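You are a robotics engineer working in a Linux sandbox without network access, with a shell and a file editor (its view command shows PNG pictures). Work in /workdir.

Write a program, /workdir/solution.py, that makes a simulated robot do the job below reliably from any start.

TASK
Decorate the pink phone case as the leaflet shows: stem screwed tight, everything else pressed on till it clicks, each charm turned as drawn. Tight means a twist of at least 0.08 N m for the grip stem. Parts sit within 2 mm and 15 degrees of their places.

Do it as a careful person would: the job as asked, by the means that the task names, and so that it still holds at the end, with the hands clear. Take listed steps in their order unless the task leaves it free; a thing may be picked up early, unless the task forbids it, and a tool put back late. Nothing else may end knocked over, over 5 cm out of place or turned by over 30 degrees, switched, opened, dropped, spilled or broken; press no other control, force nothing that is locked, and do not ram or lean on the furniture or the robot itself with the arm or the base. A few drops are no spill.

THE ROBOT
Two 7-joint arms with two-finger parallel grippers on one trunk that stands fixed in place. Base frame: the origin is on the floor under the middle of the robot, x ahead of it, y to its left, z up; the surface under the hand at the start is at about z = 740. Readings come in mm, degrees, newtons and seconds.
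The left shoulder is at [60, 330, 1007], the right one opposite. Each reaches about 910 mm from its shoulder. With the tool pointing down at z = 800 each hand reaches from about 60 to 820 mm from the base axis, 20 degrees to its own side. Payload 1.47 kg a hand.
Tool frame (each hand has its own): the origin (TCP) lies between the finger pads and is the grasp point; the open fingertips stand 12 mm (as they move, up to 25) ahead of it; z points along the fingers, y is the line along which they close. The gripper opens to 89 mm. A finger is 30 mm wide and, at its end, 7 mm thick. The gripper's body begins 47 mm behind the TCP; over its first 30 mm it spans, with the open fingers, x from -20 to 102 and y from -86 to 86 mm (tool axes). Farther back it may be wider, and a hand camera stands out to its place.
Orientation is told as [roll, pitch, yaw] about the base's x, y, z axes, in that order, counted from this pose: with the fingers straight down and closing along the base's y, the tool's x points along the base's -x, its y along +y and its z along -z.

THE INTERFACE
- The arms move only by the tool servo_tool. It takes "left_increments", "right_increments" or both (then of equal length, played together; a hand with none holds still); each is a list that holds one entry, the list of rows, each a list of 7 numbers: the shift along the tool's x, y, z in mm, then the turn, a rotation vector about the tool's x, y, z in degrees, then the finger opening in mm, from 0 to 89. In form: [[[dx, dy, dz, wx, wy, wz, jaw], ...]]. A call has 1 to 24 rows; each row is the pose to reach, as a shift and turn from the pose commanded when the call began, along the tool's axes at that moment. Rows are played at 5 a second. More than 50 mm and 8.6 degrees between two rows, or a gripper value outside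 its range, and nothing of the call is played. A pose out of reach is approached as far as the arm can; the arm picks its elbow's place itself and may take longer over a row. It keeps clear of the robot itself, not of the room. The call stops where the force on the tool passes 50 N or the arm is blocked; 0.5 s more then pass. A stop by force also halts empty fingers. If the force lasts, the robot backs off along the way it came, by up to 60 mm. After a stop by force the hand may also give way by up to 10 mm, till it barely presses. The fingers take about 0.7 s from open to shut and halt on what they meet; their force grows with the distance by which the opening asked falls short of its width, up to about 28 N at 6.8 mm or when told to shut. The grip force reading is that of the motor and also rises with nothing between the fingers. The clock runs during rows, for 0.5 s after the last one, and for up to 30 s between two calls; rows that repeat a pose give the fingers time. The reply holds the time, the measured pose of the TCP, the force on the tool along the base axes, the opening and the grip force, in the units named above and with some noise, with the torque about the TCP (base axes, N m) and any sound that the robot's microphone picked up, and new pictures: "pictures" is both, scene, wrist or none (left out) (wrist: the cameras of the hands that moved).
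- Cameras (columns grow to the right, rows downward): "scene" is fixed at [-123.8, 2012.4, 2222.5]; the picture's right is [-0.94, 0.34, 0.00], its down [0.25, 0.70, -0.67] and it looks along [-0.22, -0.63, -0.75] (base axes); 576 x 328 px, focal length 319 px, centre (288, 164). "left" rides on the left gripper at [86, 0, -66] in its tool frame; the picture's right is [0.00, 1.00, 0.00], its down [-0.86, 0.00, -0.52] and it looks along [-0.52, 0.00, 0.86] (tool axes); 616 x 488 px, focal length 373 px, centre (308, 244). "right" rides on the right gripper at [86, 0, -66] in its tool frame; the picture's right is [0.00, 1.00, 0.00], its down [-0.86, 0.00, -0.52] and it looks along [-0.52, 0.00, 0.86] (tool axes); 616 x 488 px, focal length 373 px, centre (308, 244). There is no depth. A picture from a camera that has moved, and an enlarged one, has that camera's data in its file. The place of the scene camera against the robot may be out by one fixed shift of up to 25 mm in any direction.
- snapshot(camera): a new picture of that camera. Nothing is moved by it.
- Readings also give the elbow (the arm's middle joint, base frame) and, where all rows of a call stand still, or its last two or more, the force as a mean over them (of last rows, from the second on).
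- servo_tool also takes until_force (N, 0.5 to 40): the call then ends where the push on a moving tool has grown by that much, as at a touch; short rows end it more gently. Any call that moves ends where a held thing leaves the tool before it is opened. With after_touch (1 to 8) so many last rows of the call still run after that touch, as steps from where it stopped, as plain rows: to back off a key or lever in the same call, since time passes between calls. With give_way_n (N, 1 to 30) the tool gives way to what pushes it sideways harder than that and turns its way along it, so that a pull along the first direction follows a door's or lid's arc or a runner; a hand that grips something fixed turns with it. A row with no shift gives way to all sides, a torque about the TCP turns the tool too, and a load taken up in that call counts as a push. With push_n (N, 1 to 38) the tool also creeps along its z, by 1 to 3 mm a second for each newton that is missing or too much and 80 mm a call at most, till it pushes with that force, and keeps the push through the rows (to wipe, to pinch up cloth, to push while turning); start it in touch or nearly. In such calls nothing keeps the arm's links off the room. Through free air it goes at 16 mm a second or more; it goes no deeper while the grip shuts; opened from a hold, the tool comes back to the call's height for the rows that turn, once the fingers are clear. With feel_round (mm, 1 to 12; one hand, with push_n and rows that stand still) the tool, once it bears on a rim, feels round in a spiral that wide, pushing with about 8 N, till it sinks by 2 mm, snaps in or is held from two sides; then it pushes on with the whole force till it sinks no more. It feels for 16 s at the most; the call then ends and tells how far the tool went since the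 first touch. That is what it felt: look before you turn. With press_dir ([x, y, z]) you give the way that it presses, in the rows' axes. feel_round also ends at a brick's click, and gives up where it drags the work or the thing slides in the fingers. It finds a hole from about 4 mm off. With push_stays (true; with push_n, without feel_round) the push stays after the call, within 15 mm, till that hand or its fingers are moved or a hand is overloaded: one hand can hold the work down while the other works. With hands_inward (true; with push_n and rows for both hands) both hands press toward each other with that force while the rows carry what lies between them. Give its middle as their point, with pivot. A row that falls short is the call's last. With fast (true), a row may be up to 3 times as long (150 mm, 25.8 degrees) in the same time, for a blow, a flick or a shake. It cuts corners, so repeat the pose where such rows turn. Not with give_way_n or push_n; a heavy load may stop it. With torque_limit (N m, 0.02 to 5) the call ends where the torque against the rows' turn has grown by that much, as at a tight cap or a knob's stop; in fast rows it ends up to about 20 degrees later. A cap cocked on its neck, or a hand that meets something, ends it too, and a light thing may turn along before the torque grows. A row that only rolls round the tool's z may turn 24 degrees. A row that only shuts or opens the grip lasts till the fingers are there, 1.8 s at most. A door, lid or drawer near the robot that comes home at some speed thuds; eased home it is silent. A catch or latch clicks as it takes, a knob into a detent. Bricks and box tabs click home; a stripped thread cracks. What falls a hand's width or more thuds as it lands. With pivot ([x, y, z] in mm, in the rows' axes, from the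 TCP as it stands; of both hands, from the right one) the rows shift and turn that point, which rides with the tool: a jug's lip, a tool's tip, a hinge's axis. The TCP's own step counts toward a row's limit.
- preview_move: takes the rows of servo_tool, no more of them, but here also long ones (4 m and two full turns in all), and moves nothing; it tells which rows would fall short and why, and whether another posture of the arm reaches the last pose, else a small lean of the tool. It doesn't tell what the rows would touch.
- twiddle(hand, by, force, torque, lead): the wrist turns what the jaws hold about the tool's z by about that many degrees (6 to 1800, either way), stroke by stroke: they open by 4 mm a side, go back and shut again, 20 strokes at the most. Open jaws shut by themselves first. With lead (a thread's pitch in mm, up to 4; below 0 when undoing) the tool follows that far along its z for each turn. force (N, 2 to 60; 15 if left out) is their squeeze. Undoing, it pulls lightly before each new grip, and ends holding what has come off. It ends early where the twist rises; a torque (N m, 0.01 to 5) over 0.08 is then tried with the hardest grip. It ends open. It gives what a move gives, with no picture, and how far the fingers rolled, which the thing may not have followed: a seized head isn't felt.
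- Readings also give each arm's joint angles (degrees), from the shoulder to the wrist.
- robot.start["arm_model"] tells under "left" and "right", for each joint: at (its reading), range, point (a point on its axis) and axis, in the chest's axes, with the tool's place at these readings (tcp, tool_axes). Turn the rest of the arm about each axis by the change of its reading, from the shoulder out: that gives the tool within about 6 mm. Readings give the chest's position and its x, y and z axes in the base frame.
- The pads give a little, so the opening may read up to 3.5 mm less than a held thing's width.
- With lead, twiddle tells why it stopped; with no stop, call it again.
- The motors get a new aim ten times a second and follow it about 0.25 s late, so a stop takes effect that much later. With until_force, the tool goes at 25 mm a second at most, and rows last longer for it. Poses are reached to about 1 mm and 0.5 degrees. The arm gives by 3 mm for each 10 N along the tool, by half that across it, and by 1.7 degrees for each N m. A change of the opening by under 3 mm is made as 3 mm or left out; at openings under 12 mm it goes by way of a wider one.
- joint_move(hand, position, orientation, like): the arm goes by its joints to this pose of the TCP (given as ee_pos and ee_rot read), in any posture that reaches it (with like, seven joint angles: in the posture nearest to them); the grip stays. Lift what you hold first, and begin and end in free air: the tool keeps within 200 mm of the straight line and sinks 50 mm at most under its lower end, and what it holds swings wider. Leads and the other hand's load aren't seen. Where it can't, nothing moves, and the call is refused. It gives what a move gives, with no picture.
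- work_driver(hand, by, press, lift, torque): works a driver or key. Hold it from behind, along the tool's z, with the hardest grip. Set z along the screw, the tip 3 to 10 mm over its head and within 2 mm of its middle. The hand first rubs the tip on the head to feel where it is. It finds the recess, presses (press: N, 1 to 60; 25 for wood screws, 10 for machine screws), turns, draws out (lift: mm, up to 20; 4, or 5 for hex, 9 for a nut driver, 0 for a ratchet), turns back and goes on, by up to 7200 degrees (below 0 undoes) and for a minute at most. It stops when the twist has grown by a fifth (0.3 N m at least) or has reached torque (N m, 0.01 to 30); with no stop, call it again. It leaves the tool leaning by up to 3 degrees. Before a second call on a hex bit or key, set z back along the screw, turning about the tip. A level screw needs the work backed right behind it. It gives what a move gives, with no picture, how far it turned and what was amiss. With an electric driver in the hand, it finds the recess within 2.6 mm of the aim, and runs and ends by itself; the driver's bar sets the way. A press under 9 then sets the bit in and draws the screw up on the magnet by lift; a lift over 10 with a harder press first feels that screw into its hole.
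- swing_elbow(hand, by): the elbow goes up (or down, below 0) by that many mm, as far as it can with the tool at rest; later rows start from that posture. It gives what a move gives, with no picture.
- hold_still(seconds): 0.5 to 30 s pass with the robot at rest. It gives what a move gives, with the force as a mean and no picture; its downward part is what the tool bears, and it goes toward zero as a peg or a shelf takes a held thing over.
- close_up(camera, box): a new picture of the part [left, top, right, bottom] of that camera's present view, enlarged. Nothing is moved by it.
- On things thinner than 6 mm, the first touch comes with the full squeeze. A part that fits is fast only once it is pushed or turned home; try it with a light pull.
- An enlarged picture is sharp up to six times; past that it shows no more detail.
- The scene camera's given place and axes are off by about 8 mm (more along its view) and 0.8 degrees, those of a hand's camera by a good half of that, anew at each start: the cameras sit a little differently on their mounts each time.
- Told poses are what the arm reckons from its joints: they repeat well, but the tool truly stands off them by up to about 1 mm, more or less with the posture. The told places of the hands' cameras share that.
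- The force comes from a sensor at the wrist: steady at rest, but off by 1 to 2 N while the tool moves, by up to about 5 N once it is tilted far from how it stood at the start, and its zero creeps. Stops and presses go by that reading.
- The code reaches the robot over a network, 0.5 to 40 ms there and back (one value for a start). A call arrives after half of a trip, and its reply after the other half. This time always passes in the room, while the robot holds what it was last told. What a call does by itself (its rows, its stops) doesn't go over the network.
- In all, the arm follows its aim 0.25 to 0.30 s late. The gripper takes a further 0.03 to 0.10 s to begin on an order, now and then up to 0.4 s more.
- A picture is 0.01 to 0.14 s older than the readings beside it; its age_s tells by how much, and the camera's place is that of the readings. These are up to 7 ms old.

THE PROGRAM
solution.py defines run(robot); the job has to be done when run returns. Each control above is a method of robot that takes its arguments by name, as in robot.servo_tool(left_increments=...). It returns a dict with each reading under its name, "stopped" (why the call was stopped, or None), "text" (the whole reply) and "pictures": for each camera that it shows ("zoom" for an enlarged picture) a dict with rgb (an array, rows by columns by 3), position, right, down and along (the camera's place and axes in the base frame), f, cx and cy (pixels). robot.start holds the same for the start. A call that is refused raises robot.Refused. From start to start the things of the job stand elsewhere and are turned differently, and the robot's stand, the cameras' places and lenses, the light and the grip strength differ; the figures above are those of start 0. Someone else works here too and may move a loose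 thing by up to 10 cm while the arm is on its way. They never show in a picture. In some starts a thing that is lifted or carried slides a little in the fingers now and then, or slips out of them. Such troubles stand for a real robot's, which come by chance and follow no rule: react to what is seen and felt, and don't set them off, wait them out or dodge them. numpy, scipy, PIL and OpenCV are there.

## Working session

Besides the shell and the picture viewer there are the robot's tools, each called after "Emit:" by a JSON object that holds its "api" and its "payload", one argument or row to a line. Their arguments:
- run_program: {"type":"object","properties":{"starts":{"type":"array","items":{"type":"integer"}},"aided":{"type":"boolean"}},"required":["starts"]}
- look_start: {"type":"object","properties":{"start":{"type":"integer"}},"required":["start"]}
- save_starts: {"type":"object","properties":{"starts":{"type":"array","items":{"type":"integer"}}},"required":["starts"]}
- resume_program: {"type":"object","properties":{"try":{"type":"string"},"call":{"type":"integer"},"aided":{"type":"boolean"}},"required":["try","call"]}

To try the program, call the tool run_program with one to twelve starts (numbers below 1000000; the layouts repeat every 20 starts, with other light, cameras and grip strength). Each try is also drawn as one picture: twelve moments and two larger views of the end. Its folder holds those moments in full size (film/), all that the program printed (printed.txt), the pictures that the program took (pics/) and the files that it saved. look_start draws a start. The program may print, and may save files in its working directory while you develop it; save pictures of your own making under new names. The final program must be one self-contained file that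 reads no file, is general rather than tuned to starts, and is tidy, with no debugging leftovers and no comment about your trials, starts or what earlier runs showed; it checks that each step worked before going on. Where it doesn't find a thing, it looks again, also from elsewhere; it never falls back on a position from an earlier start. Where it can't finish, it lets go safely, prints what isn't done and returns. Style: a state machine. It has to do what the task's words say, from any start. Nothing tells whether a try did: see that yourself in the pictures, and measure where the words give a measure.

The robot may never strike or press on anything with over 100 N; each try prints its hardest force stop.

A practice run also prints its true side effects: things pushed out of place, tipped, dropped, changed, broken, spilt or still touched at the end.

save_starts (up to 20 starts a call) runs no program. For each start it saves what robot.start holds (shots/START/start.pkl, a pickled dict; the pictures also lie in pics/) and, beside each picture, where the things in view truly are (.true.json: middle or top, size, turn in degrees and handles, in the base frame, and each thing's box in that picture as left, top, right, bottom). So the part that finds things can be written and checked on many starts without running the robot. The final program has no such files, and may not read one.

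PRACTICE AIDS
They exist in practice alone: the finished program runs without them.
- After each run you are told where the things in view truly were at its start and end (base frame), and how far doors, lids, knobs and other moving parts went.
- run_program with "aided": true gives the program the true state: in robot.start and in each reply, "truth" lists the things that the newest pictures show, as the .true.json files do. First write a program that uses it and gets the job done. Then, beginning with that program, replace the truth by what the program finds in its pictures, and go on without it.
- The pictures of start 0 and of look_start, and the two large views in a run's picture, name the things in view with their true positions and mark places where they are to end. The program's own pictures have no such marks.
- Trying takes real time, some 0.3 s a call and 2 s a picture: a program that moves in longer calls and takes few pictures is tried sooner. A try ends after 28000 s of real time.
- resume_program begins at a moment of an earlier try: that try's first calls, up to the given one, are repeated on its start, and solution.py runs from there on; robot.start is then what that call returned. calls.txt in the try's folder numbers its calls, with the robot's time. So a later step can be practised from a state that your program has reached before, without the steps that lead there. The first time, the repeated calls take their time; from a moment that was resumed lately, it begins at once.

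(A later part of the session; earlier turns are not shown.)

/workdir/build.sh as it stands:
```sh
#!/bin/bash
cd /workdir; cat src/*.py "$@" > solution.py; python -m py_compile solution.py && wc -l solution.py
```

Emit:
{"api": "run_program", "payload": {
  "starts": [18,3,9,4,19,6,1,12],
  "aided": true
}}

```text
start 18: the program ran to its end; ended at 201 s after 103 calls; force stops 0; side effects: none; picture: runs/033_start18/film.png
truly, at the start (base frame, mm): star charm middle [649.0, 120.0, 754.0], turned -70.0 degrees; round charm middle [700.0, 131.0, 758.0], turned -114.0 degrees; triangle charm middle [654.0, -220.0, 758.0], turned -176.0 degrees; square charm middle [607.0, 136.0, 758.0], turned 1.0 degrees; heart charm middle [607.0, -239.0, 758.0], turned 139.0 degrees; diamond charm middle [698.0, -180.0, 754.0], turned -120.0 degrees; hexagon charm middle [673.0, 170.0, 754.0], turned -75.0 degrees; camera guard middle [461.0, -15.0, 744.0], turned -80.0 degrees; grip stem middle [598.0, -180.0, 759.0], turned -90.0 degrees; grip disc middle [835.0, -184.0, 745.0], turned -162.0 degrees; pentagon charm middle [649.0, -180.0, 754.0], turned -65.0 degrees; charm case middle [638.0, -30.0, 762.0], turned -90.0 degrees; oval charm middle [623.0, 170.0, 754.0], turned -65.0 degrees
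truly, at the end (base frame, mm): star charm middle [649.0, 120.0, 754.0], turned -70.0 degrees; triangle charm middle [654.0, -220.0, 758.0], turned -176.0 degrees; square charm middle [607.0, 136.0, 758.0], turned 1.0 degrees; heart charm middle [607.0, -239.0, 758.0], turned 139.0 degrees; diamond charm middle [698.0, -180.0, 754.0], turned -120.0 degrees; camera guard middle [461.0, -15.0, 744.0], turned -80.0 degrees; grip stem middle [633.0, -30.0, 776.0], turned 110.0 degrees
stem: DROPPED v126
Not done: guard, round, star, heart, square, triangle, hexagon, diamond, disc

start 3: the program ran to its end; ended at 302 s after 154 calls; force stops 0; side effects: none; picture: runs/033_start3/film.png
truly, at the start (base frame, mm): star charm middle [449.0, 270.0, 754.0], turned -70.0 degrees; round charm middle [498.0, 270.0, 754.0], turned -90.0 degrees; triangle charm middle [495.0, -72.0, 758.0], turned 120.0 degrees; square charm middle [407.0, 274.0, 758.0], turned -105.0 degrees; heart charm middle [423.0, -80.0, 754.0], turned -50.0 degrees; diamond charm middle [498.0, -30.0, 754.0], turned -120.0 degrees; hexagon charm middle [473.0, 320.0, 754.0], turned -75.0 degrees; camera guard middle [271.0, -56.0, 744.0], turned 11.0 degrees; grip stem middle [398.0, -30.0, 759.0], turned -90.0 degrees; grip disc middle [269.0, 124.0, 745.0], turned 12.0 degrees; pentagon charm middle [449.0, -30.0, 754.0], turned -65.0 degrees; charm case middle [438.0, 120.0, 762.0], turned -90.0 degrees; oval charm middle [423.0, 320.0, 754.0], turned -65.0 degrees; leaflet middle [700.0, 157.0, 873.0], turned -72.0 degrees
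truly, at the end (base frame, mm): star charm middle [449.0, 270.0, 754.0], turned -70.0 degrees; round charm middle [498.0, 270.0, 754.0], turned -90.0 degrees; triangle charm middle [495.0, -72.0, 758.0], turned 120.0 degrees; square charm middle [407.0, 274.0, 758.0], turned -105.0 degrees; heart charm middle [423.0, -80.0, 754.0], turned -50.0 degrees; diamond charm middle [498.0, -30.0, 754.0], turned -120.0 degrees; hexagon charm middle [473.0, 320.0, 754.0], turned -75.0 degrees; camera guard middle [271.0, -56.0, 744.0], turned 11.0 degrees; grip stem middle [434.0, 120.0, 776.0], turned -118.0 degrees; grip disc middle [269.0, 124.0, 745.0], turned 12.0 degrees; oval charm middle [423.0, 320.0, 754.0], turned -65.0 degrees; charm case middle [438.0, 120.0, 762.0], turned -89.0 degrees; pocket power bank middle [573.0, 645.0, 771.0], turned -90.0 degrees
stem: DROPPED v104
Not done: guard, round, star, heart, square, triangle, hexagon, diamond, disc

start 9: the program ran to its end; ended at 193 s after 101 calls; force stops 0; side effects: none; picture: runs/033_start9/film.png
truly, at the start (base frame, mm): star charm middle [599.0, 120.0, 754.0], turned -70.0 degrees; round charm middle [648.0, 120.0, 754.0], turned -90.0 degrees; triangle charm middle [624.0, -220.0, 758.0], turned -13.0 degrees; square charm middle [537.0, 182.0, 758.0], turned -149.0 degrees; heart charm middle [573.0, -230.0, 754.0], turned -50.0 degrees; diamond charm middle [648.0, -180.0, 754.0], turned -120.0 degrees; hexagon charm middle [651.0, 160.0, 758.0], turned -18.0 degrees; camera guard middle [538.0, 271.0, 744.0], turned -126.0 degrees; grip stem middle [548.0, -180.0, 759.0], turned -90.0 degrees; grip disc middle [646.0, -316.0, 745.0], turned -9.0 degrees;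 pentagon charm middle [599.0, -180.0, 754.0], turned -65.0 degrees; oval charm middle [573.0, 170.0, 754.0], turned -65.0 degrees; charm case middle [588.0, -30.0, 762.0], turned -90.0 degrees
truly, at the end (base frame, mm): star charm middle [599.0, 120.0, 754.0], turned -70.0 degrees; round charm middle [648.0, 120.0, 754.0], turned -90.0 degrees; triangle charm middle [624.0, -220.0, 758.0], turned -13.0 degrees; square charm middle [537.0, 182.0, 758.0], turned -149.0 degrees; heart charm middle [573.0, -230.0, 754.0], turned -50.0 degrees; diamond charm middle [648.0, -180.0, 754.0], turned -120.0 degrees; hexagon charm middle [651.0, 160.0, 758.0], turned -18.0 degrees; grip stem middle [584.0, -30.0, 776.0], turned 54.0 degrees; grip disc middle [646.0, -316.0, 745.0], turned -9.0 degrees; purple lead middle [488.0, 465.0, 742.0]; oval charm middle [573.0, 170.0, 754.0], turned -65.0 degrees; pentagon charm middle [599.0, -180.0, 754.0], turned -65.0 degrees
stem: DROPPED v129
Not done: guard, round, star, heart, square, triangle, hexagon, diamond, disc

start 4: the program ran to its end; ended at 334 s after 167 calls; force stops 0; side effects: none; picture: runs/033_start4/film.png
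truly, at the start (base frame, mm): star charm middle [639.0, 265.0, 758.0], turned -80.0 degrees; round charm middle [698.0, 270.0, 754.0], turned -90.0 degrees; triangle charm middle [675.0, -81.0, 754.0], turned -115.0 degrees; square charm middle [598.0, 270.0, 754.0], turned -60.0 degrees; heart charm middle [623.0, -80.0, 754.0], turned -50.0 degrees; diamond charm middle [698.0, -30.0, 754.0], turned -120.0 degrees; hexagon charm middle [673.0, 320.0, 754.0], turned -75.0 degrees; camera guard middle [594.0, 410.0, 744.0], turned -2.0 degrees; grip stem middle [598.0, -30.0, 759.0], turned -90.0 degrees; grip disc middle [475.0, -169.0, 745.0], turned 162.0 degrees; oval charm middle [623.0, 320.0, 754.0], turned -65.0 degrees; charm case middle [638.0, 120.0, 762.0], turned -90.0 degrees; pentagon charm middle [649.0, -30.0, 754.0], turned -65.0 degrees; small purple plug middle [657.0, 591.0, 744.0], turned -90.0 degrees; purple lead middle [538.0, 615.0, 742.0]; leaflet middle [875.0, 148.0, 873.0], turned -98.0 degrees
truly, at the end (base frame, mm): round charm middle [698.0, 270.0, 754.0], turned -90.0 degrees; square charm middle [598.0, 270.0, 754.0], turned -60.0 degrees; grip stem middle [634.0, 120.0, 776.0], turned 2.0 degrees; oval charm middle [623.0, 320.0, 754.0], turned -65.0 degrees
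stem: DROPPED v128
Not done: guard, round, star, heart, square, triangle, hexagon, diamond, disc

start 19: the program ran to its end; ended at 292 s after 147 calls; force stops 0; side effects: none; picture: runs/033_start19/film.png
truly, at the start (base frame, mm): star charm middle [583.0, 230.0, 758.0], turned 11.0 degrees; round charm middle [698.0, 220.0, 754.0], turned -90.0 degrees; triangle charm middle [675.0, -131.0, 754.0], turned -115.0 degrees; square charm middle [645.0, 229.0, 758.0], turned 27.0 degrees; heart charm middle [614.0, -123.0, 758.0], turned -108.0 degrees; diamond charm middle [709.0, -120.0, 758.0], turned -20.0 degrees; hexagon charm middle [704.0, 260.0, 758.0], turned -108.0 degrees; camera guard middle [474.0, 240.0, 744.0], turned 66.0 degrees; grip stem middle [598.0, -80.0, 759.0], turned -90.0 degrees; grip disc middle [758.0, -8.0, 745.0], turned 175.0 degrees; pentagon charm middle [649.0, -80.0, 754.0], turned -65.0 degrees; charm case middle [638.0, 70.0, 762.0], turned -90.0 degrees; oval charm middle [623.0, 270.0, 754.0], turned -65.0 degrees
truly, at the end (base frame, mm): star charm middle [583.0, 230.0, 758.0], turned 11.0 degrees; round charm middle [698.0, 220.0, 754.0], turned -90.0 degrees; hexagon charm middle [704.0, 260.0, 758.0], turned -108.0 degrees; grip stem middle [633.0, 70.0, 776.0], turned -3.0 degrees; grip disc middle [758.0, -8.0, 745.0], turned 175.0 degrees; purple lead middle [538.0, 565.0, 742.0]; oval charm middle [623.0, 270.0, 754.0], turned -65.0 degrees
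stem: DROPPED v83
Not done: guard, round, star, heart, square, triangle, hexagon, diamond, disc

start 6: the program ran to its end; ended at 208 s after 102 calls; force stops 0; side effects: none; picture: runs/033_start6/film.png
truly, at the start (base frame, mm): star charm middle [599.0, 170.0, 754.0], turned -70.0 degrees; round charm middle [648.0, 170.0, 754.0], turned -90.0 degrees; triangle charm middle [659.0, -172.0, 758.0], turned 107.0 degrees; square charm middle [563.0, 172.0, 758.0], turned 175.0 degrees; heart charm middle [573.0, -180.0, 754.0], turned -50.0 degrees; diamond charm middle [648.0, -130.0, 754.0], turned -120.0 degrees; hexagon charm middle [623.0, 220.0, 754.0], turned -75.0 degrees; camera guard middle [394.0, -12.0, 744.0], turned -10.0 degrees; grip stem middle [548.0, -130.0, 759.0], turned -90.0 degrees; grip disc middle [632.0, -61.0, 745.0], turned -88.0 degrees; oval charm middle [573.0, 220.0, 754.0], turned -65.0 degrees; charm case middle [588.0, 20.0, 762.0], turned -90.0 degrees; pentagon charm middle [599.0, -130.0, 754.0], turned -65.0 degrees
truly, at the end (base frame, mm): star charm middle [599.0, 170.0, 754.0], turned -70.0 degrees; round charm middle [648.0, 170.0, 754.0], turned -90.0 degrees; triangle charm middle [659.0, -172.0, 758.0], turned 107.0 degrees; square charm middle [563.0, 172.0, 758.0], turned 175.0 degrees; heart charm middle [573.0, -180.0, 754.0], turned -50.0 degrees; diamond charm middle [648.0, -130.0, 754.0], turned -120.0 degrees; hexagon charm middle [623.0, 220.0, 754.0], turned -75.0 degrees; camera guard middle [394.0, -12.0, 744.0], turned -10.0 degrees; grip stem middle [584.0, 20.0, 776.0], turned 68.0 degrees; grip disc middle [632.0, -61.0, 745.0], turned -88.0 degrees; purple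 lead middle [488.0, 515.0, 742.0]; oval charm middle [573.0, 220.0, 754.0], turned -65.0 degrees; large purple plug middle [608.0, 539.0, 744.0], turned -90.0 degrees
stem: DROPPED v67
Not done: guard, round, star, heart, square, triangle, hexagon, diamond, disc

start 1: the program ran to its end; ended at 384 s after 195 calls; force stops 0; side effects: none; picture: runs/033_start1/film.png
truly, at the start (base frame, mm): star charm middle [549.0, 220.0, 754.0], turned -70.0 degrees; round charm middle [609.0, 277.0, 758.0], turned 142.0 degrees; triangle charm middle [575.0, -131.0, 754.0], turned -115.0 degrees; square charm middle [498.0, 220.0, 754.0], turned -60.0 degrees; heart charm middle [523.0, -130.0, 754.0], turned -50.0 degrees; diamond charm middle [612.0, -124.0, 758.0], turned 3.0 degrees; hexagon charm middle [573.0, 270.0, 754.0], turned -75.0 degrees; camera guard middle [436.0, -44.0, 744.0], turned 133.0 degrees; grip stem middle [498.0, -80.0, 759.0], turned -90.0 degrees; grip disc middle [566.0, -199.0, 745.0], turned -154.0 degrees; oval charm middle [523.0, 270.0, 754.0], turned -65.0 degrees; charm case middle [538.0, 70.0, 762.0], turned -90.0 degrees; pentagon charm middle [549.0, -80.0, 754.0], turned -65.0 degrees
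truly, at the end (base frame, mm): star charm middle [549.0, 220.0, 754.0], turned -70.0 degrees; round charm middle [609.0, 277.0, 758.0], turned 142.0 degrees; triangle charm middle [575.0, -131.0, 754.0], turned -115.0 degrees; square charm middle [498.0, 220.0, 754.0], turned -60.0 degrees; heart charm middle [523.0, -130.0, 754.0], turned -50.0 degrees; diamond charm middle [612.0, -124.0, 758.0], turned 3.0 degrees; hexagon charm middle [573.0, 270.0, 754.0], turned -75.0 degrees; camera guard middle [436.0, -44.0, 744.0], turned 133.0 degrees; grip stem middle [534.0, 70.0, 776.0], turned -23.0 degrees; grip disc middle [566.0, -199.0, 745.0], turned -154.0 degrees; oval charm middle [523.0, 270.0, 754.0], turned -65.0 degrees
stem: DROPPED v63
stem: stopped in row 7 (left hand): the held thing left the tool; the commanded pose is now the measured one
Not done: guard, round, star, heart, square, triangle, hexagon, diamond, disc

start 12: the program ran to its end; ended at 193 s after 102 calls; force stops 0; side effects: none; picture: runs/033_start12/film.png
truly, at the start (base frame, mm): star charm middle [549.0, 120.0, 754.0], turned -70.0 degrees; round charm middle [598.0, 120.0, 754.0], turned -90.0 degrees; triangle charm middle [575.0, -231.0, 754.0], turned -115.0 degrees; square charm middle [498.0, 120.0, 754.0], turned -60.0 degrees; heart charm middle [529.0, -241.0, 758.0], turned -96.0 degrees; diamond charm middle [598.0, -180.0, 754.0], turned -120.0 degrees; hexagon charm middle [573.0, 170.0, 754.0], turned -75.0 degrees; camera guard middle [648.0, 64.0, 744.0], turned 137.0 degrees; grip stem middle [498.0, -180.0, 759.0], turned -90.0 degrees; grip disc middle [408.0, 91.0, 745.0], turned -177.0 degrees; pentagon charm middle [549.0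, -180.0, 754.0], turned -65.0 degrees; charm case middle [538.0, -30.0, 762.0], turned -90.0 degrees; oval charm middle [523.0, 170.0, 754.0], turned -65.0 degrees
truly, at the end (base frame, mm): star charm middle [549.0, 120.0, 754.0], turned -70.0 degrees; triangle charm middle [575.0, -231.0, 754.0], turned -115.0 degrees; square charm middle [498.0, 120.0, 754.0], turned -60.0 degrees; heart charm middle [529.0, -241.0, 758.0], turned -96.0 degrees; diamond charm middle [598.0, -180.0, 754.0], turned -120.0 degrees; camera guard middle [648.0, 64.0, 744.0], turned 137.0 degrees; grip stem middle [534.0, -30.0, 776.0], turned -32.0 degrees; grip disc middle [408.0, 91.0, 745.0], turned -177.0 degrees; purple lead middle [438.0, 465.0, 742.0]; oval charm middle [523.0, 170.0, 754.0], turned -65.0 degrees; pentagon charm middle [549.0, -180.0, 754.0], turned -65.0 degrees; pocket power bank middle [673.0, 495.0, 771.0], turned -90.0 degrees; pocket power bank middle [673.0, 550.0, 771.0], turned -90.0 degrees
stem: DROPPED v99
Not done: guard, round, star, heart, square, triangle, hexagon, diamond, disc
```

```bash
cd /workdir; python dev/sum.py 033
```

```text
##### 033_start1

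44.6 stem: T2 l(gaug,0,0,0) !!DROPPED v63 RECOVER
76.3 stem: T125 r(set_,22,126,-3) SET_DOWN
131.7 stem: T179 l(hand,90,180,0) !!stopped in row 7 (left hand): the held thing left the tool; the commanded pose is now the measured one RECOVER
169.6 stem: T125 r(set_,-157,154,3) SET_DOWN
214.2 stem: T179 l(hand,90,180,0) HAND_OVER =>z776 y-23 T0 FINISH !!guard, round, star, heart, square, triangle, hexagon, diamond, disc
##### 033_start12

45.8 stem: T2 r(gaug,0,0,0) !!DROPPED v99 RECOVER
68.5 stem: T2 r(gaug,0,0,0) =>z776 y-32 T0 FINISH !!guard, round, star, heart, square, triangle, hexagon, diamond, disc
##### 033_start18

48.2 stem: T2 r(gaug,0,0,0) !!DROPPED v126 RECOVER
72.5 stem: T2 r(gaug,0,0,0) =>z776 y110 T0 FINISH !!guard, round, star, heart, square, triangle, hexagon, diamond, disc
##### 033_start19

45.6 stem: T2 r(gaug,0,0,0) !!DROPPED v83 RECOVER
71.5 stem: T125 l(set_,-30,127,-3) SET_DOWN
114.5 stem: T178 r(hand,90,180,0) HAND_OVER =>z776 y-3 T0 FINISH !!guard, round, star, heart, square, triangle, hexagon, diamond, disc
##### 033_start3

46.3 stem: T2 l(gaug,0,0,0) !!DROPPED v104 RECOVER
79.4 stem: T100 T125 r(set_,177,140,-2) SET_DOWN
139.6 stem: T178 l(hand,90,180,0) HAND_OVER =>z776 y-118 T0 FINISH !!guard, round, star, heart, square, triangle, hexagon, diamond, disc
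##### 033_start4

45.9 stem: T2 l(gaug,0,0,0) !!DROPPED v128 RECOVER
82.8 stem: T126 l(set_,-16,141,2) SET_DOWN
157.0 stem: T178 r(hand,90,180,0) HAND_OVER =>z776 y2 T0 FINISH !!guard, round, star, heart, square, triangle, hexagon, diamond, disc
##### 033_start6

43.5 stem: T2 r(gaug,0,0,0) !!DROPPED v67 RECOVER
65.9 stem: T36 l(gaug,0,0,-4) =>z776 y68 T0 FINISH !!guard, round, star, heart, square, triangle, hexagon, diamond, disc
##### 033_start9

46.9 stem: T2 r(gaug,0,0,0) !!DROPPED v129 RECOVER
67.9 stem: T2 r(gaug,0,0,0) =>z776 y54 T0 FINISH !!guard, round, star, heart, square, triangle, hexagon, diamond, disc
```

```bash
cd /workdir; ./build.sh dev/trace.py; cat dev/sum.py
```

```text
1691 solution.py
import sys,glob,re
for f in sorted(glob.glob(f'/workdir/runs/{sys.argv[1]}*/trace.txt')):
    print('#####',f.split('/')[-2]); line=''
    for l in open(f):
        l=re.sub(r' +',' ',l.strip()).replace('[ ','[').replace(' ]',']'); t,_,b=l.partition(' ')
        if b.startswith('== '):
            w=b.split()
            if w[1]=='find': print(line); line=f'{t} {w[2]}:'
            elif w[1] not in('decide','pick','carry','gauge','insert','release','check','survey','screw'): line+=' '+w[1].upper()
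        elif b.startswith('fit inspect'): line+=' T'+re.search(r'tilt (\d+)',b)[1]
        elif b.startswith('plan'): line+=' '+b[5]+b[b.index('('):b.index(')')+1].replace(' ','')
        elif b.startswith('>') and len(sys.argv)>2: line+=' '+b[2:].replace('touch ','t').replace('press ','p').replace("{'snap'}",'S')
        elif b.startswith('PRINT'): line+=' !!'+b[6:].split(': ',1)[-1][:110]
        elif b.startswith('fit check') and len(sys.argv)>2: line+=' chk'+re.search(r'out (\S+)',b)[1]
        elif b.startswith('TRUTH'):
            d=eval(b[6:b.index('}')+1]); line+=' =>z%d y%d T%d'%(d['centre'][2],d['yaw'],d['tilt'])
        elif 'pop' in b or 'thud' in b or 'leant' in b or 'Traceback' in b: line+=' **'+re.search('pop|thud|leant|Traceback',b)[0]
    print(line)
```

Emit:
{"api": "run_program", "payload": {
  "starts": [62,64,65,66,67,68,70,72,76,79],
  "aided": true
}}

```text
start 62: the program ran to its end; ended at 665 s after 428 calls; force stops 0; side effects: none; picture: runs/034_start62/film.png
truly, at the start (base frame, mm): star charm middle [499.0, 220.0, 754.0], turned -70.0 degrees; round charm middle [547.0, 280.0, 758.0], turned 122.0 degrees; triangle charm middle [525.0, -131.0, 754.0], turned -115.0 degrees; square charm middle [448.0, 220.0, 754.0], turned -60.0 degrees; heart charm middle [473.0, -132.0, 757.0], turned 25.0 degrees; diamond charm middle [548.0, -80.0, 754.0], turned -120.0 degrees; hexagon charm middle [509.0, 256.0, 758.0], turned 88.0 degrees; camera guard middle [360.0, -24.0, 744.0], turned 128.0 degrees; grip stem middle [448.0, -80.0, 759.0], turned -90.0 degrees; grip disc middle [322.0, 81.0, 745.0], turned 176.0 degrees; oval charm middle [473.0, 270.0, 754.0], turned -65.0 degrees; charm case middle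 [488.0, 70.0, 762.0], turned -90.0 degrees; pentagon charm middle [499.0, -80.0, 754.0], turned -65.0 degrees; leaflet middle [749.0, -31.0, 873.0], turned -104.0 degrees
truly, at the end (base frame, mm): star charm middle [554.0, 49.0, 771.0], turned -89.0 degrees; round charm middle [521.0, 49.0, 771.0], turned 86.0 degrees; triangle charm middle [457.0, 95.0, 771.0], turned -89.0 degrees; square charm middle [454.0, 45.0, 771.0], turned -89.0 degrees; heart charm middle [436.0, 70.0, 771.0], turned -90.0 degrees; diamond charm middle [418.0, 95.0, 771.0], turned -91.0 degrees; hexagon charm middle [418.0, 45.0, 771.0], turned -90.0 degrees; camera guard middle [534.0, 89.0, 770.0], turned 90.0 degrees; grip stem middle [483.0, 70.0, 776.0], turned 106.0 degrees; grip disc middle [483.0, 70.0, 787.0], turned -172.0 degrees; oval charm middle [473.0, 270.0, 754.0], turned -65.0 degrees; charm case middle [487.0, 70.0, 762.0], turned -90.0 degrees
hexagon: stopped in row 8 (left hand): the held thing left the tool; the commanded pose is now the measured one
The case is decorated.

start 64: the program ran to its end; ended at 644 s after 391 calls; force stops 0; side effects: none; picture: runs/034_start64/film.png
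truly, at the start (base frame, mm): star charm middle [639.0, 265.0, 758.0], turned -80.0 degrees; round charm middle [698.0, 270.0, 754.0], turned -90.0 degrees; square charm middle [598.0, 270.0, 754.0], turned -60.0 degrees; camera guard middle [594.0, 409.0, 744.0], turned -2.0 degrees; purple lead middle [538.0, 615.0, 742.0]
truly, at the end (base frame, mm): star charm middle [704.0, 98.0, 771.0], turned -162.0 degrees; round charm middle [671.0, 99.0, 771.0], turned -104.0 degrees; triangle charm middle [607.0, 145.0, 771.0], turned -90.0 degrees; square charm middle [604.0, 95.0, 771.0], turned -90.0 degrees; heart charm middle [586.0, 119.0, 771.0], turned -90.0 degrees; diamond charm middle [568.0, 144.0, 771.0], turned -91.0 degrees; hexagon charm middle [568.0, 94.0, 771.0], turned -90.0 degrees; camera guard middle [684.0, 139.0, 770.0], turned -89.0 degrees; grip stem middle [633.0, 120.0, 776.0], turned 109.0 degrees; grip disc middle [633.0, 120.0, 787.0], turned -169.0 degrees; oval charm middle [623.0, 320.0, 754.0], turned -65.0 degrees; purple lead middle [538.0, 615.0, 742.0]
The case is decorated.

start 65: the program ran to its end; ended at 656 s after 418 calls; force stops 0; side effects: none; picture: runs/034_start65/film.png
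truly, at the start (base frame, mm): star charm middle [499.0, 220.0, 754.0], turned -70.0 degrees; round charm middle [537.0, 221.0, 758.0], turned 44.0 degrees; triangle charm middle [525.0, -131.0, 754.0], turned -115.0 degrees; square charm middle [457.0, 237.0, 758.0], turned 69.0 degrees; heart charm middle [470.0, -119.0, 758.0], turned -76.0 degrees; diamond charm middle [548.0, -80.0, 754.0], turned -120.0 degrees; hexagon charm middle [532.0, 260.0, 758.0], turned 5.0 degrees; camera guard middle [629.0, 263.0, 744.0], turned 121.0 degrees; grip stem middle [448.0, -80.0, 759.0], turned -90.0 degrees; grip disc middle [462.0, -12.0, 745.0], turned 1.0 degrees; pentagon charm middle [499.0, -80.0, 754.0], turned -65.0 degrees; charm case middle [488.0, 70.0, 762.0], turned -90.0 degrees; oval charm middle [473.0, 270.0, 754.0], turned -65.0 degrees
truly, at the end (base frame, mm): star charm middle [553.0, 50.0, 771.0], turned 54.0 degrees; round charm middle [522.0, 50.0, 771.0], turned 33.0 degrees; triangle charm middle [457.0, 96.0, 771.0], turned -90.0 degrees; square charm middle [455.0, 46.0, 771.0], turned 90.0 degrees; heart charm middle [436.0, 71.0, 771.0], turned -90.0 degrees; diamond charm middle [419.0, 96.0, 771.0], turned -91.0 degrees; hexagon charm middle [419.0, 46.0, 771.0], turned -30.0 degrees; camera guard middle [535.0, 90.0, 770.0], turned 90.0 degrees; grip stem middle [484.0, 71.0, 776.0], turned 110.0 degrees; grip disc middle [484.0, 71.0, 787.0], turned 12.0 degrees; oval charm middle [473.0, 270.0, 754.0], turned -65.0 degrees; purple lead middle [388.0, 565.0, 742.0]; pocket power bank middle [623.0, 595.0, 771.0], turned -90.0 degrees; charm case middle [488.0, 71.0, 762.0], turned -90.0 degrees; pentagon charm middle [499.0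, -80.0, 754.0], turned -65.0 degrees
star: stopped in row 7 (left hand): the held thing left the tool; the commanded pose is now the measured one
The case is decorated.

start 66: the program ran to its end; ended at 610 s after 382 calls; force stops 0; side effects: none; picture: runs/034_start66/film.png
truly, at the start (base frame, mm): star charm middle [599.0, 170.0, 754.0], turned -70.0 degrees; round charm middle [648.0, 170.0, 754.0], turned -90.0 degrees; triangle charm middle [659.0, -172.0, 758.0], turned 107.0 degrees; square charm middle [563.0, 172.0, 758.0], turned 175.0 degrees; heart charm middle [573.0, -180.0, 754.0], turned -50.0 degrees; diamond charm middle [648.0, -130.0, 754.0], turned -120.0 degrees; hexagon charm middle [623.0, 220.0, 754.0], turned -75.0 degrees; camera guard middle [394.0, -12.0, 744.0], turned -10.0 degrees; grip stem middle [548.0, -130.0, 759.0], turned -90.0 degrees; grip disc middle [632.0, -61.0, 745.0], turned -88.0 degrees; pentagon charm middle [599.0, -130.0, 754.0], turned -65.0 degrees; charm case middle [588.0, 20.0, 762.0], turned -90.0 degrees; oval charm middle [573.0, 220.0, 754.0], turned -65.0 degrees
truly, at the end (base frame, mm): star charm middle [654.0, -2.0, 771.0], turned -162.0 degrees; round charm middle [621.0, -1.0, 771.0], turned -105.0 degrees; triangle charm middle [553.0, 46.0, 771.0], turned 30.0 degrees; square charm middle [554.0, -6.0, 771.0], turned -180.0 degrees; heart charm middle [536.0, 19.0, 771.0], turned -90.0 degrees; diamond charm middle [518.0, 44.0, 771.0], turned -91.0 degrees; hexagon charm middle [518.0, -6.0, 771.0], turned -90.0 degrees; camera guard middle [634.0, 39.0, 770.0], turned 90.0 degrees; grip stem middle [583.0, 19.0, 776.0], turned 104.0 degrees; grip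 disc middle [583.0, 19.0, 787.0], turned -77.0 degrees; purple lead middle [488.0, 515.0, 742.0]; oval charm middle [573.0, 220.0, 754.0], turned -65.0 degrees
The case is decorated.

start 67: the program ran to its end; ended at 574 s after 382 calls; force stops 0; side effects: none; picture: runs/034_start67/film.png
truly, at the start (base frame, mm): star charm middle [505.0, 232.0, 758.0], turned 107.0 degrees; round charm middle [548.0, 220.0, 754.0], turned -90.0 degrees; triangle charm middle [509.0, -125.0, 758.0], turned 12.0 degrees; square charm middle [448.0, 220.0, 754.0], turned -60.0 degrees; heart charm middle [473.0, -130.0, 754.0], turned -50.0 degrees; diamond charm middle [548.0, -80.0, 754.0], turned -120.0 degrees; hexagon charm middle [523.0, 270.0, 754.0], turned -75.0 degrees; camera guard middle [338.0, 57.0, 744.0], turned -76.0 degrees; grip stem middle [448.0, -80.0, 759.0], turned -90.0 degrees; grip disc middle [341.0, -66.0, 745.0], turned -142.0 degrees; pentagon charm middle [499.0, -80.0, 754.0], turned -65.0 degrees; oval charm middle [473.0, 270.0, 754.0], turned -65.0 degrees; charm case middle [488.0, 70.0, 762.0], turned -90.0 degrees; leaflet middle [720.0, 151.0, 873.0], turned -95.0 degrees
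truly, at the end (base frame, mm): star charm middle [553.0, 49.0, 771.0], turned 126.0 degrees; round charm middle [521.0, 49.0, 771.0], turned -128.0 degrees; triangle charm middle [453.0, 97.0, 771.0], turned 30.0 degrees; square charm middle [454.0, 45.0, 771.0], turned -90.0 degrees; heart charm middle [436.0, 70.0, 771.0], turned -90.0 degrees; diamond charm middle [418.0, 95.0, 771.0], turned -91.0 degrees; hexagon charm middle [418.0, 45.0, 771.0], turned -90.0 degrees; camera guard middle [534.0, 89.0, 770.0], turned -89.0 degrees; grip stem middle [483.0, 70.0, 776.0], turned 107.0 degrees; grip disc middle [483.0, 70.0, 787.0], turned -125.0 degrees; oval charm middle [473.0, 270.0, 754.0], turned -65.0 degrees; pocket power bank middle [623.0, 595.0, 771.0], turned -90.0 degrees; charm case middle [487.0, 70.0, 762.0], turned -90.0 degrees
The case is decorated.

start 68: the program ran to its end; ended at 597 s after 381 calls; force stops 0; side effects: none; picture: runs/034_start68/film.png
truly, at the start (base frame, mm): star charm middle [492.0, 178.0, 758.0], turned 19.0 degrees; round charm middle [557.0, 208.0, 758.0], turned 164.0 degrees; triangle charm middle [550.0, -172.0, 758.0], turned -30.0 degrees; square charm middle [448.0, 170.0, 754.0], turned -60.0 degrees; heart charm middle [473.0, -180.0, 754.0], turned -50.0 degrees; diamond charm middle [548.0, -130.0, 754.0], turned -120.0 degrees; hexagon charm middle [523.0, 220.0, 754.0], turned -75.0 degrees; camera guard middle [612.0, 120.0, 744.0], turned 138.0 degrees; grip stem middle [451.0, -117.0, 763.0], turned 0.0 degrees; grip disc middle [636.0, -135.0, 745.0], turned -26.0 degrees; oval charm middle [473.0, 220.0, 754.0], turned -65.0 degrees; charm case middle [488.0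, 20.0, 762.0], turned -90.0 degrees; pentagon charm middle [499.0, -130.0, 754.0], turned -65.0 degrees; small purple plug middle [507.0, 491.0, 744.0], turned -90.0 degrees; purple lead middle [388.0, 515.0, 742.0]
truly, at the end (base frame, mm): star charm middle [554.0, -2.0, 771.0], turned -90.0 degrees; round charm middle [521.0, -2.0, 771.0], turned 99.0 degrees; triangle charm middle [457.0, 44.0, 771.0], turned -90.0 degrees; square charm middle [454.0, -6.0, 771.0], turned -90.0 degrees; heart charm middle [436.0, 19.0, 771.0], turned -90.0 degrees; hexagon charm middle [418.0, -6.0, 771.0], turned -90.0 degrees; camera guard middle [534.0, 38.0, 770.0], turned -90.0 degrees; grip stem middle [483.0, 19.0, 776.0], turned -170.0 degrees; grip disc middle [483.0, 19.0, 787.0], turned -5.0 degrees; purple lead middle [388.0, 515.0, 742.0]; oval charm middle [473.0, 220.0, 754.0], turned -65.0 degrees; pentagon charm middle [499.0, -130.0, 754.0], turned -65.0 degrees
The case is decorated.

start 70: the program ran to its end; ended at 945 s after 593 calls; force stops 0; side effects: none; picture: runs/034_start70/film.png
truly, at the start (base frame, mm): star charm middle [538.0, 159.0, 758.0], turned -159.0 degrees; round charm middle [598.0, 170.0, 754.0], turned -90.0 degrees; triangle charm middle [575.0, -181.0, 754.0], turned -115.0 degrees; square charm middle [498.0, 170.0, 754.0], turned -60.0 degrees; heart charm middle [523.0, -180.0, 754.0], turned -50.0 degrees; diamond charm middle [598.0, -130.0, 754.0], turned -120.0 degrees; hexagon charm middle [573.0, 220.0, 754.0], turned -75.0 degrees; camera guard middle [411.0, 117.0, 744.0], turned -108.0 degrees; grip stem middle [498.0, -130.0, 759.0], turned -90.0 degrees; grip disc middle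 [360.0, 25.0, 745.0], turned 60.0 degrees; pentagon charm middle [549.0, -130.0, 754.0], turned -65.0 degrees; charm case middle [538.0, 20.0, 762.0], turned -90.0 degrees; oval charm middle [523.0, 220.0, 754.0], turned -65.0 degrees; leaflet middle [798.0, -34.0, 873.0], turned -81.0 degrees
truly, at the end (base frame, mm): star charm middle [602.0, 0.0, 771.0], turned 54.0 degrees; round charm middle [571.0, 0.0, 771.0], turned -108.0 degrees; triangle charm middle [507.0, 46.0, 771.0], turned -90.0 degrees; square charm middle [504.0, -4.0, 771.0], turned -90.0 degrees; heart charm middle [486.0, 21.0, 771.0], turned -90.0 degrees; diamond charm middle [468.0, 46.0, 771.0], turned -91.0 degrees; hexagon charm middle [468.0, -4.0, 771.0], turned -89.0 degrees; camera guard middle [584.0, 40.0, 770.0], turned -90.0 degrees; grip stem middle [533.0, 21.0, 776.0], turned 103.0 degrees; grip disc middle [533.0, 21.0, 787.0], turned 74.0 degrees; purple lead middle [438.0, 515.0, 742.0]; oval charm middle [523.0, 220.0, 754.0], turned -65.0 degrees; pocket power bank middle [673.0, 545.0, 771.0], turned -90.0 degrees
guard: stopped in row 18 (left hand): the held thing left the tool; the commanded pose is now the measured one
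guard: the fingers did not close on it as planned
guard: the fingers did not close on it as planned
guard: the fingers did not close on it as planned
guard: the fingers did not close on it as planned
guard: the fingers did not close on it as planned
guard: the fingers did not close on it as planned
guard: the fingers did not close on it as planned
guard: the fingers did not close on it as planned
guard: the fingers did not close on it as planned
The case is decorated.

start 72: the program ran to its end; ended at 580 s after 365 calls; force stops 0; side effects: none; picture: runs/034_start72/film.png
truly, at the start (base frame, mm): star charm middle [549.0, 120.0, 754.0], turned -70.0 degrees; round charm middle [598.0, 120.0, 754.0], turned -90.0 degrees; triangle charm middle [575.0, -231.0, 754.0], turned -115.0 degrees; square charm middle [498.0, 120.0, 754.0], turned -60.0 degrees; heart charm middle [529.0, -241.0, 758.0], turned -96.0 degrees; diamond charm middle [598.0, -180.0, 754.0], turned -120.0 degrees; hexagon charm middle [573.0, 170.0, 754.0], turned -75.0 degrees; camera guard middle [648.0, 64.0, 744.0], turned 137.0 degrees; grip stem middle [498.0, -180.0, 759.0], turned -90.0 degrees; grip disc middle [408.0, 91.0, 745.0], turned -177.0 degrees; oval charm middle [523.0, 170.0, 754.0], turned -65.0 degrees; charm case middle [538.0, -30.0, 762.0], turned -90.0 degrees; pentagon charm middle [549.0, -180.0, 754.0], turned -65.0 degrees; small purple plug middle [557.0, 441.0, 744.0], turned -90.0 degrees; purple lead middle [438.0, 465.0, 742.0]; leaflet middle [837.0, 47.0, 873.0], turned -101.0 degrees
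truly, at the end (base frame, mm): star charm middle [604.0, -51.0, 771.0], turned -90.0 degrees; round charm middle [571.0, -51.0, 771.0], turned -104.0 degrees; triangle charm middle [507.0, -5.0, 771.0], turned -90.0 degrees; square charm middle [504.0, -55.0, 771.0], turned -90.0 degrees; heart charm middle [486.0, -30.0, 771.0], turned -90.0 degrees; hexagon charm middle [468.0, -55.0, 771.0], turned -90.0 degrees; camera guard middle [584.0, -11.0, 770.0], turned 91.0 degrees; grip stem middle [533.0, -30.0, 776.0], turned 120.0 degrees; grip disc middle [533.0, -30.0, 787.0], turned 163.0 degrees; pentagon charm middle [549.0, -180.0, 754.0], turned -65.0 degrees
The case is decorated.

start 76: the program ran to its end; ended at 600 s after 378 calls; force stops 0; side effects: none; picture: runs/034_start76/film.png
truly, at the start (base frame, mm): star charm middle [599.0, 170.0, 754.0], turned -70.0 degrees; round charm middle [648.0, 170.0, 754.0], turned -90.0 degrees; triangle charm middle [625.0, -181.0, 754.0], turned -115.0 degrees; square charm middle [658.0, 233.0, 758.0], turned 164.0 degrees; heart charm middle [550.0, -190.0, 758.0], turned -117.0 degrees; diamond charm middle [648.0, -130.0, 754.0], turned -120.0 degrees; hexagon charm middle [623.0, 220.0, 754.0], turned -75.0 degrees; camera guard middle [442.0, 114.0, 744.0], turned 165.0 degrees; grip stem middle [548.0, -130.0, 759.0], turned -90.0 degrees; grip disc middle [536.0, -59.0, 745.0], turned 94.0 degrees; pentagon charm middle [599.0, -130.0, 754.0], turned -65.0 degrees; charm case middle [588.0, 20.0, 762.0], turned -90.0 degrees; oval charm middle [573.0, 220.0, 754.0], turned -65.0 degrees
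truly, at the end (base frame, mm): star charm middle [655.0, -1.0, 771.0], turned -90.0 degrees; round charm middle [622.0, -2.0, 771.0], turned -103.0 degrees; triangle charm middle [557.0, 44.0, 771.0], turned -89.0 degrees; square charm middle [555.0, -6.0, 771.0], turned 90.0 degrees; heart charm middle [536.0, 19.0, 771.0], turned -90.0 degrees; hexagon charm middle [519.0, -6.0, 771.0], turned -90.0 degrees; camera guard middle [634.0, 38.0, 770.0], turned 90.0 degrees; grip stem middle [583.0, 19.0, 776.0], turned 101.0 degrees; grip disc middle [583.0, 19.0, 787.0], turned 96.0 degrees; purple lead middle [488.0, 515.0, 742.0]
The case is decorated.

start 79: the program ran to its end; ended at 632 s after 393 calls; force stops 0; side effects: none; picture: runs/034_start79/film.png
truly, at the start (base frame, mm): star charm middle [583.0, 230.0, 758.0], turned 11.0 degrees; round charm middle [698.0, 220.0, 754.0], turned -90.0 degrees; triangle charm middle [675.0, -131.0, 754.0], turned -115.0 degrees; square charm middle [645.0, 229.0, 758.0], turned 27.0 degrees; heart charm middle [614.0, -123.0, 758.0], turned -108.0 degrees; diamond charm middle [709.0, -120.0, 758.0], turned -20.0 degrees; hexagon charm middle [704.0, 260.0, 758.0], turned -108.0 degrees; camera guard middle [474.0, 240.0, 744.0], turned 66.0 degrees; grip stem middle [598.0, -80.0, 759.0], turned -90.0 degrees; grip disc middle [758.0, -8.0, 745.0], turned 175.0 degrees; oval charm middle [623.0, 270.0, 754.0], turned -65.0 degrees; charm case middle [638.0, 70.0, 762.0], turned -90.0 degrees; pentagon charm middle [649.0, -80.0, 754.0], turned -65.0 degrees
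truly, at the end (base frame, mm): star charm middle [704.0, 50.0, 771.0], turned -18.0 degrees; round charm middle [671.0, 49.0, 771.0], turned -105.0 degrees; triangle charm middle [607.0, 95.0, 771.0], turned -90.0 degrees; square charm middle [604.0, 45.0, 771.0], turned 0.0 degrees; heart charm middle [586.0, 70.0, 771.0], turned -90.0 degrees; diamond charm middle [568.0, 95.0, 771.0], turned 89.0 degrees; hexagon charm middle [568.0, 45.0, 771.0], turned -150.0 degrees; camera guard middle [684.0, 89.0, 770.0], turned 90.0 degrees; grip disc middle [633.0, 70.0, 787.0], turned 178.0 degrees; purple lead middle [538.0, 565.0, 742.0]; oval charm middle [623.0, 270.0, 754.0], turned -65.0 degrees
The case is decorated.
```

```bash
cd /workdir; python dev/sum.py 034 | grep -vE "^[0-9.]+ \w+: T[0-9] [lr]\(gaug,[-0-9,]+\) =>z[0-9]+ y[-0-9]+ T0$"
```

```text
##### 034_start62

291.2 heart: T23 r(gaug,-90,5,7) =>z771 y-90 T0
440.9 hexagon: T0 l(gaug,90,0,-0) !!stopped in row 8 (left hand): the held thing left the tool; the commanded pose is now the measured one RECOVER
466.8 hexagon: T90 l(set_,115,90,-0) SET_DOWN
503.8 hexagon: T29 l(gaug,90,30,-11) =>z771 y-90 T0
612.7 disc: T0 l(gaug,0,0,0) =>z787 y-172 T0 FINISH !!The case is decorated.
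##### 034_start64

582.8 disc: T0 l(gaug,0,0,0) =>z787 y-169 T0 FINISH !!The case is decorated.
##### 034_start65

244.9 star: T0 l(gaug,-90,0,0) !!stopped in row 7 (left hand): the held thing left the tool; the commanded pose is now the measured one RECOVER
266.2 star: T90 l(set_,-15,91,-13) SET_DOWN
309.5 star: T27 l(gaug,-90,10,4) =>z771 y54 T0
602.7 disc: T0 l(gaug,0,0,0) =>z787 y12 T0 FINISH !!The case is decorated.
##### 034_start66

558.3 disc: T0 r(gaug,0,0,0) =>z787 y-77 T0 FINISH !!The case is decorated.
##### 034_start67

525.2 disc: T0 l(gaug,0,0,0) =>z787 y-125 T0 FINISH !!The case is decorated.
##### 034_start68

548.8 disc: T0 r(gaug,0,0,0) =>z787 y-5 T0 FINISH !!The case is decorated.
##### 034_start70

165.8 guard: T0 l(gaug,0,0,-0) !!stopped in row 18 (left hand): the held thing left the tool; the commanded pose is now the measured one RECOVER
195.2 guard: T158 l(hand,0,180,-8) !!the fingers did not close on it as planned RECOVER
220.0 guard: T157 l(hand,0,180,-8) !!the fingers did not close on it as planned RECOVER
244.8 guard: T157 l(hand,0,180,8) !!the fingers did not close on it as planned RECOVER
276.2 guard: T158 l(hand,0,180,-8) !!the fingers did not close on it as planned RECOVER
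303.1 guard: T157 l(hand,0,180,8) !!the fingers did not close on it as planned RECOVER
333.6 guard: T158 r(hand,0,180,-8) !!the fingers did not close on it as planned RECOVER
366.5 guard: T159 l(hand,0,180,-8) !!the fingers did not close on it as planned RECOVER
400.7 guard: T158 l(hand,0,180,8) !!the fingers did not close on it as planned RECOVER
431.5 guard: T159 l(hand,0,180,-8) !!the fingers did not close on it as planned RECOVER
457.3 guard: T158 l(hand,0,180,4) HAND_OVER =>z770 y-89 T0
590.6 star: T26 l(gaug,90,10,-4) =>z771 y54 T0
888.8 disc: T0 l(gaug,0,0,0) =>z787 y74 T0 FINISH !!The case is decorated.
##### 034_start72

520.9 disc: T0 r(gaug,0,0,0) =>z787 y163 T0 FINISH !!The case is decorated.
##### 034_start76

551.2 disc: T0 r(gaug,0,0,4) =>z787 y96 T0 FINISH !!The case is decorated.
##### 034_start79

301.8 heart: T30 r(gaug,0,0,7) =>z771 y-90 T0
555.8 disc: T0 l(gaug,0,16,-7) =>z787 y178 T0 FINISH !!The case is decorated.
```

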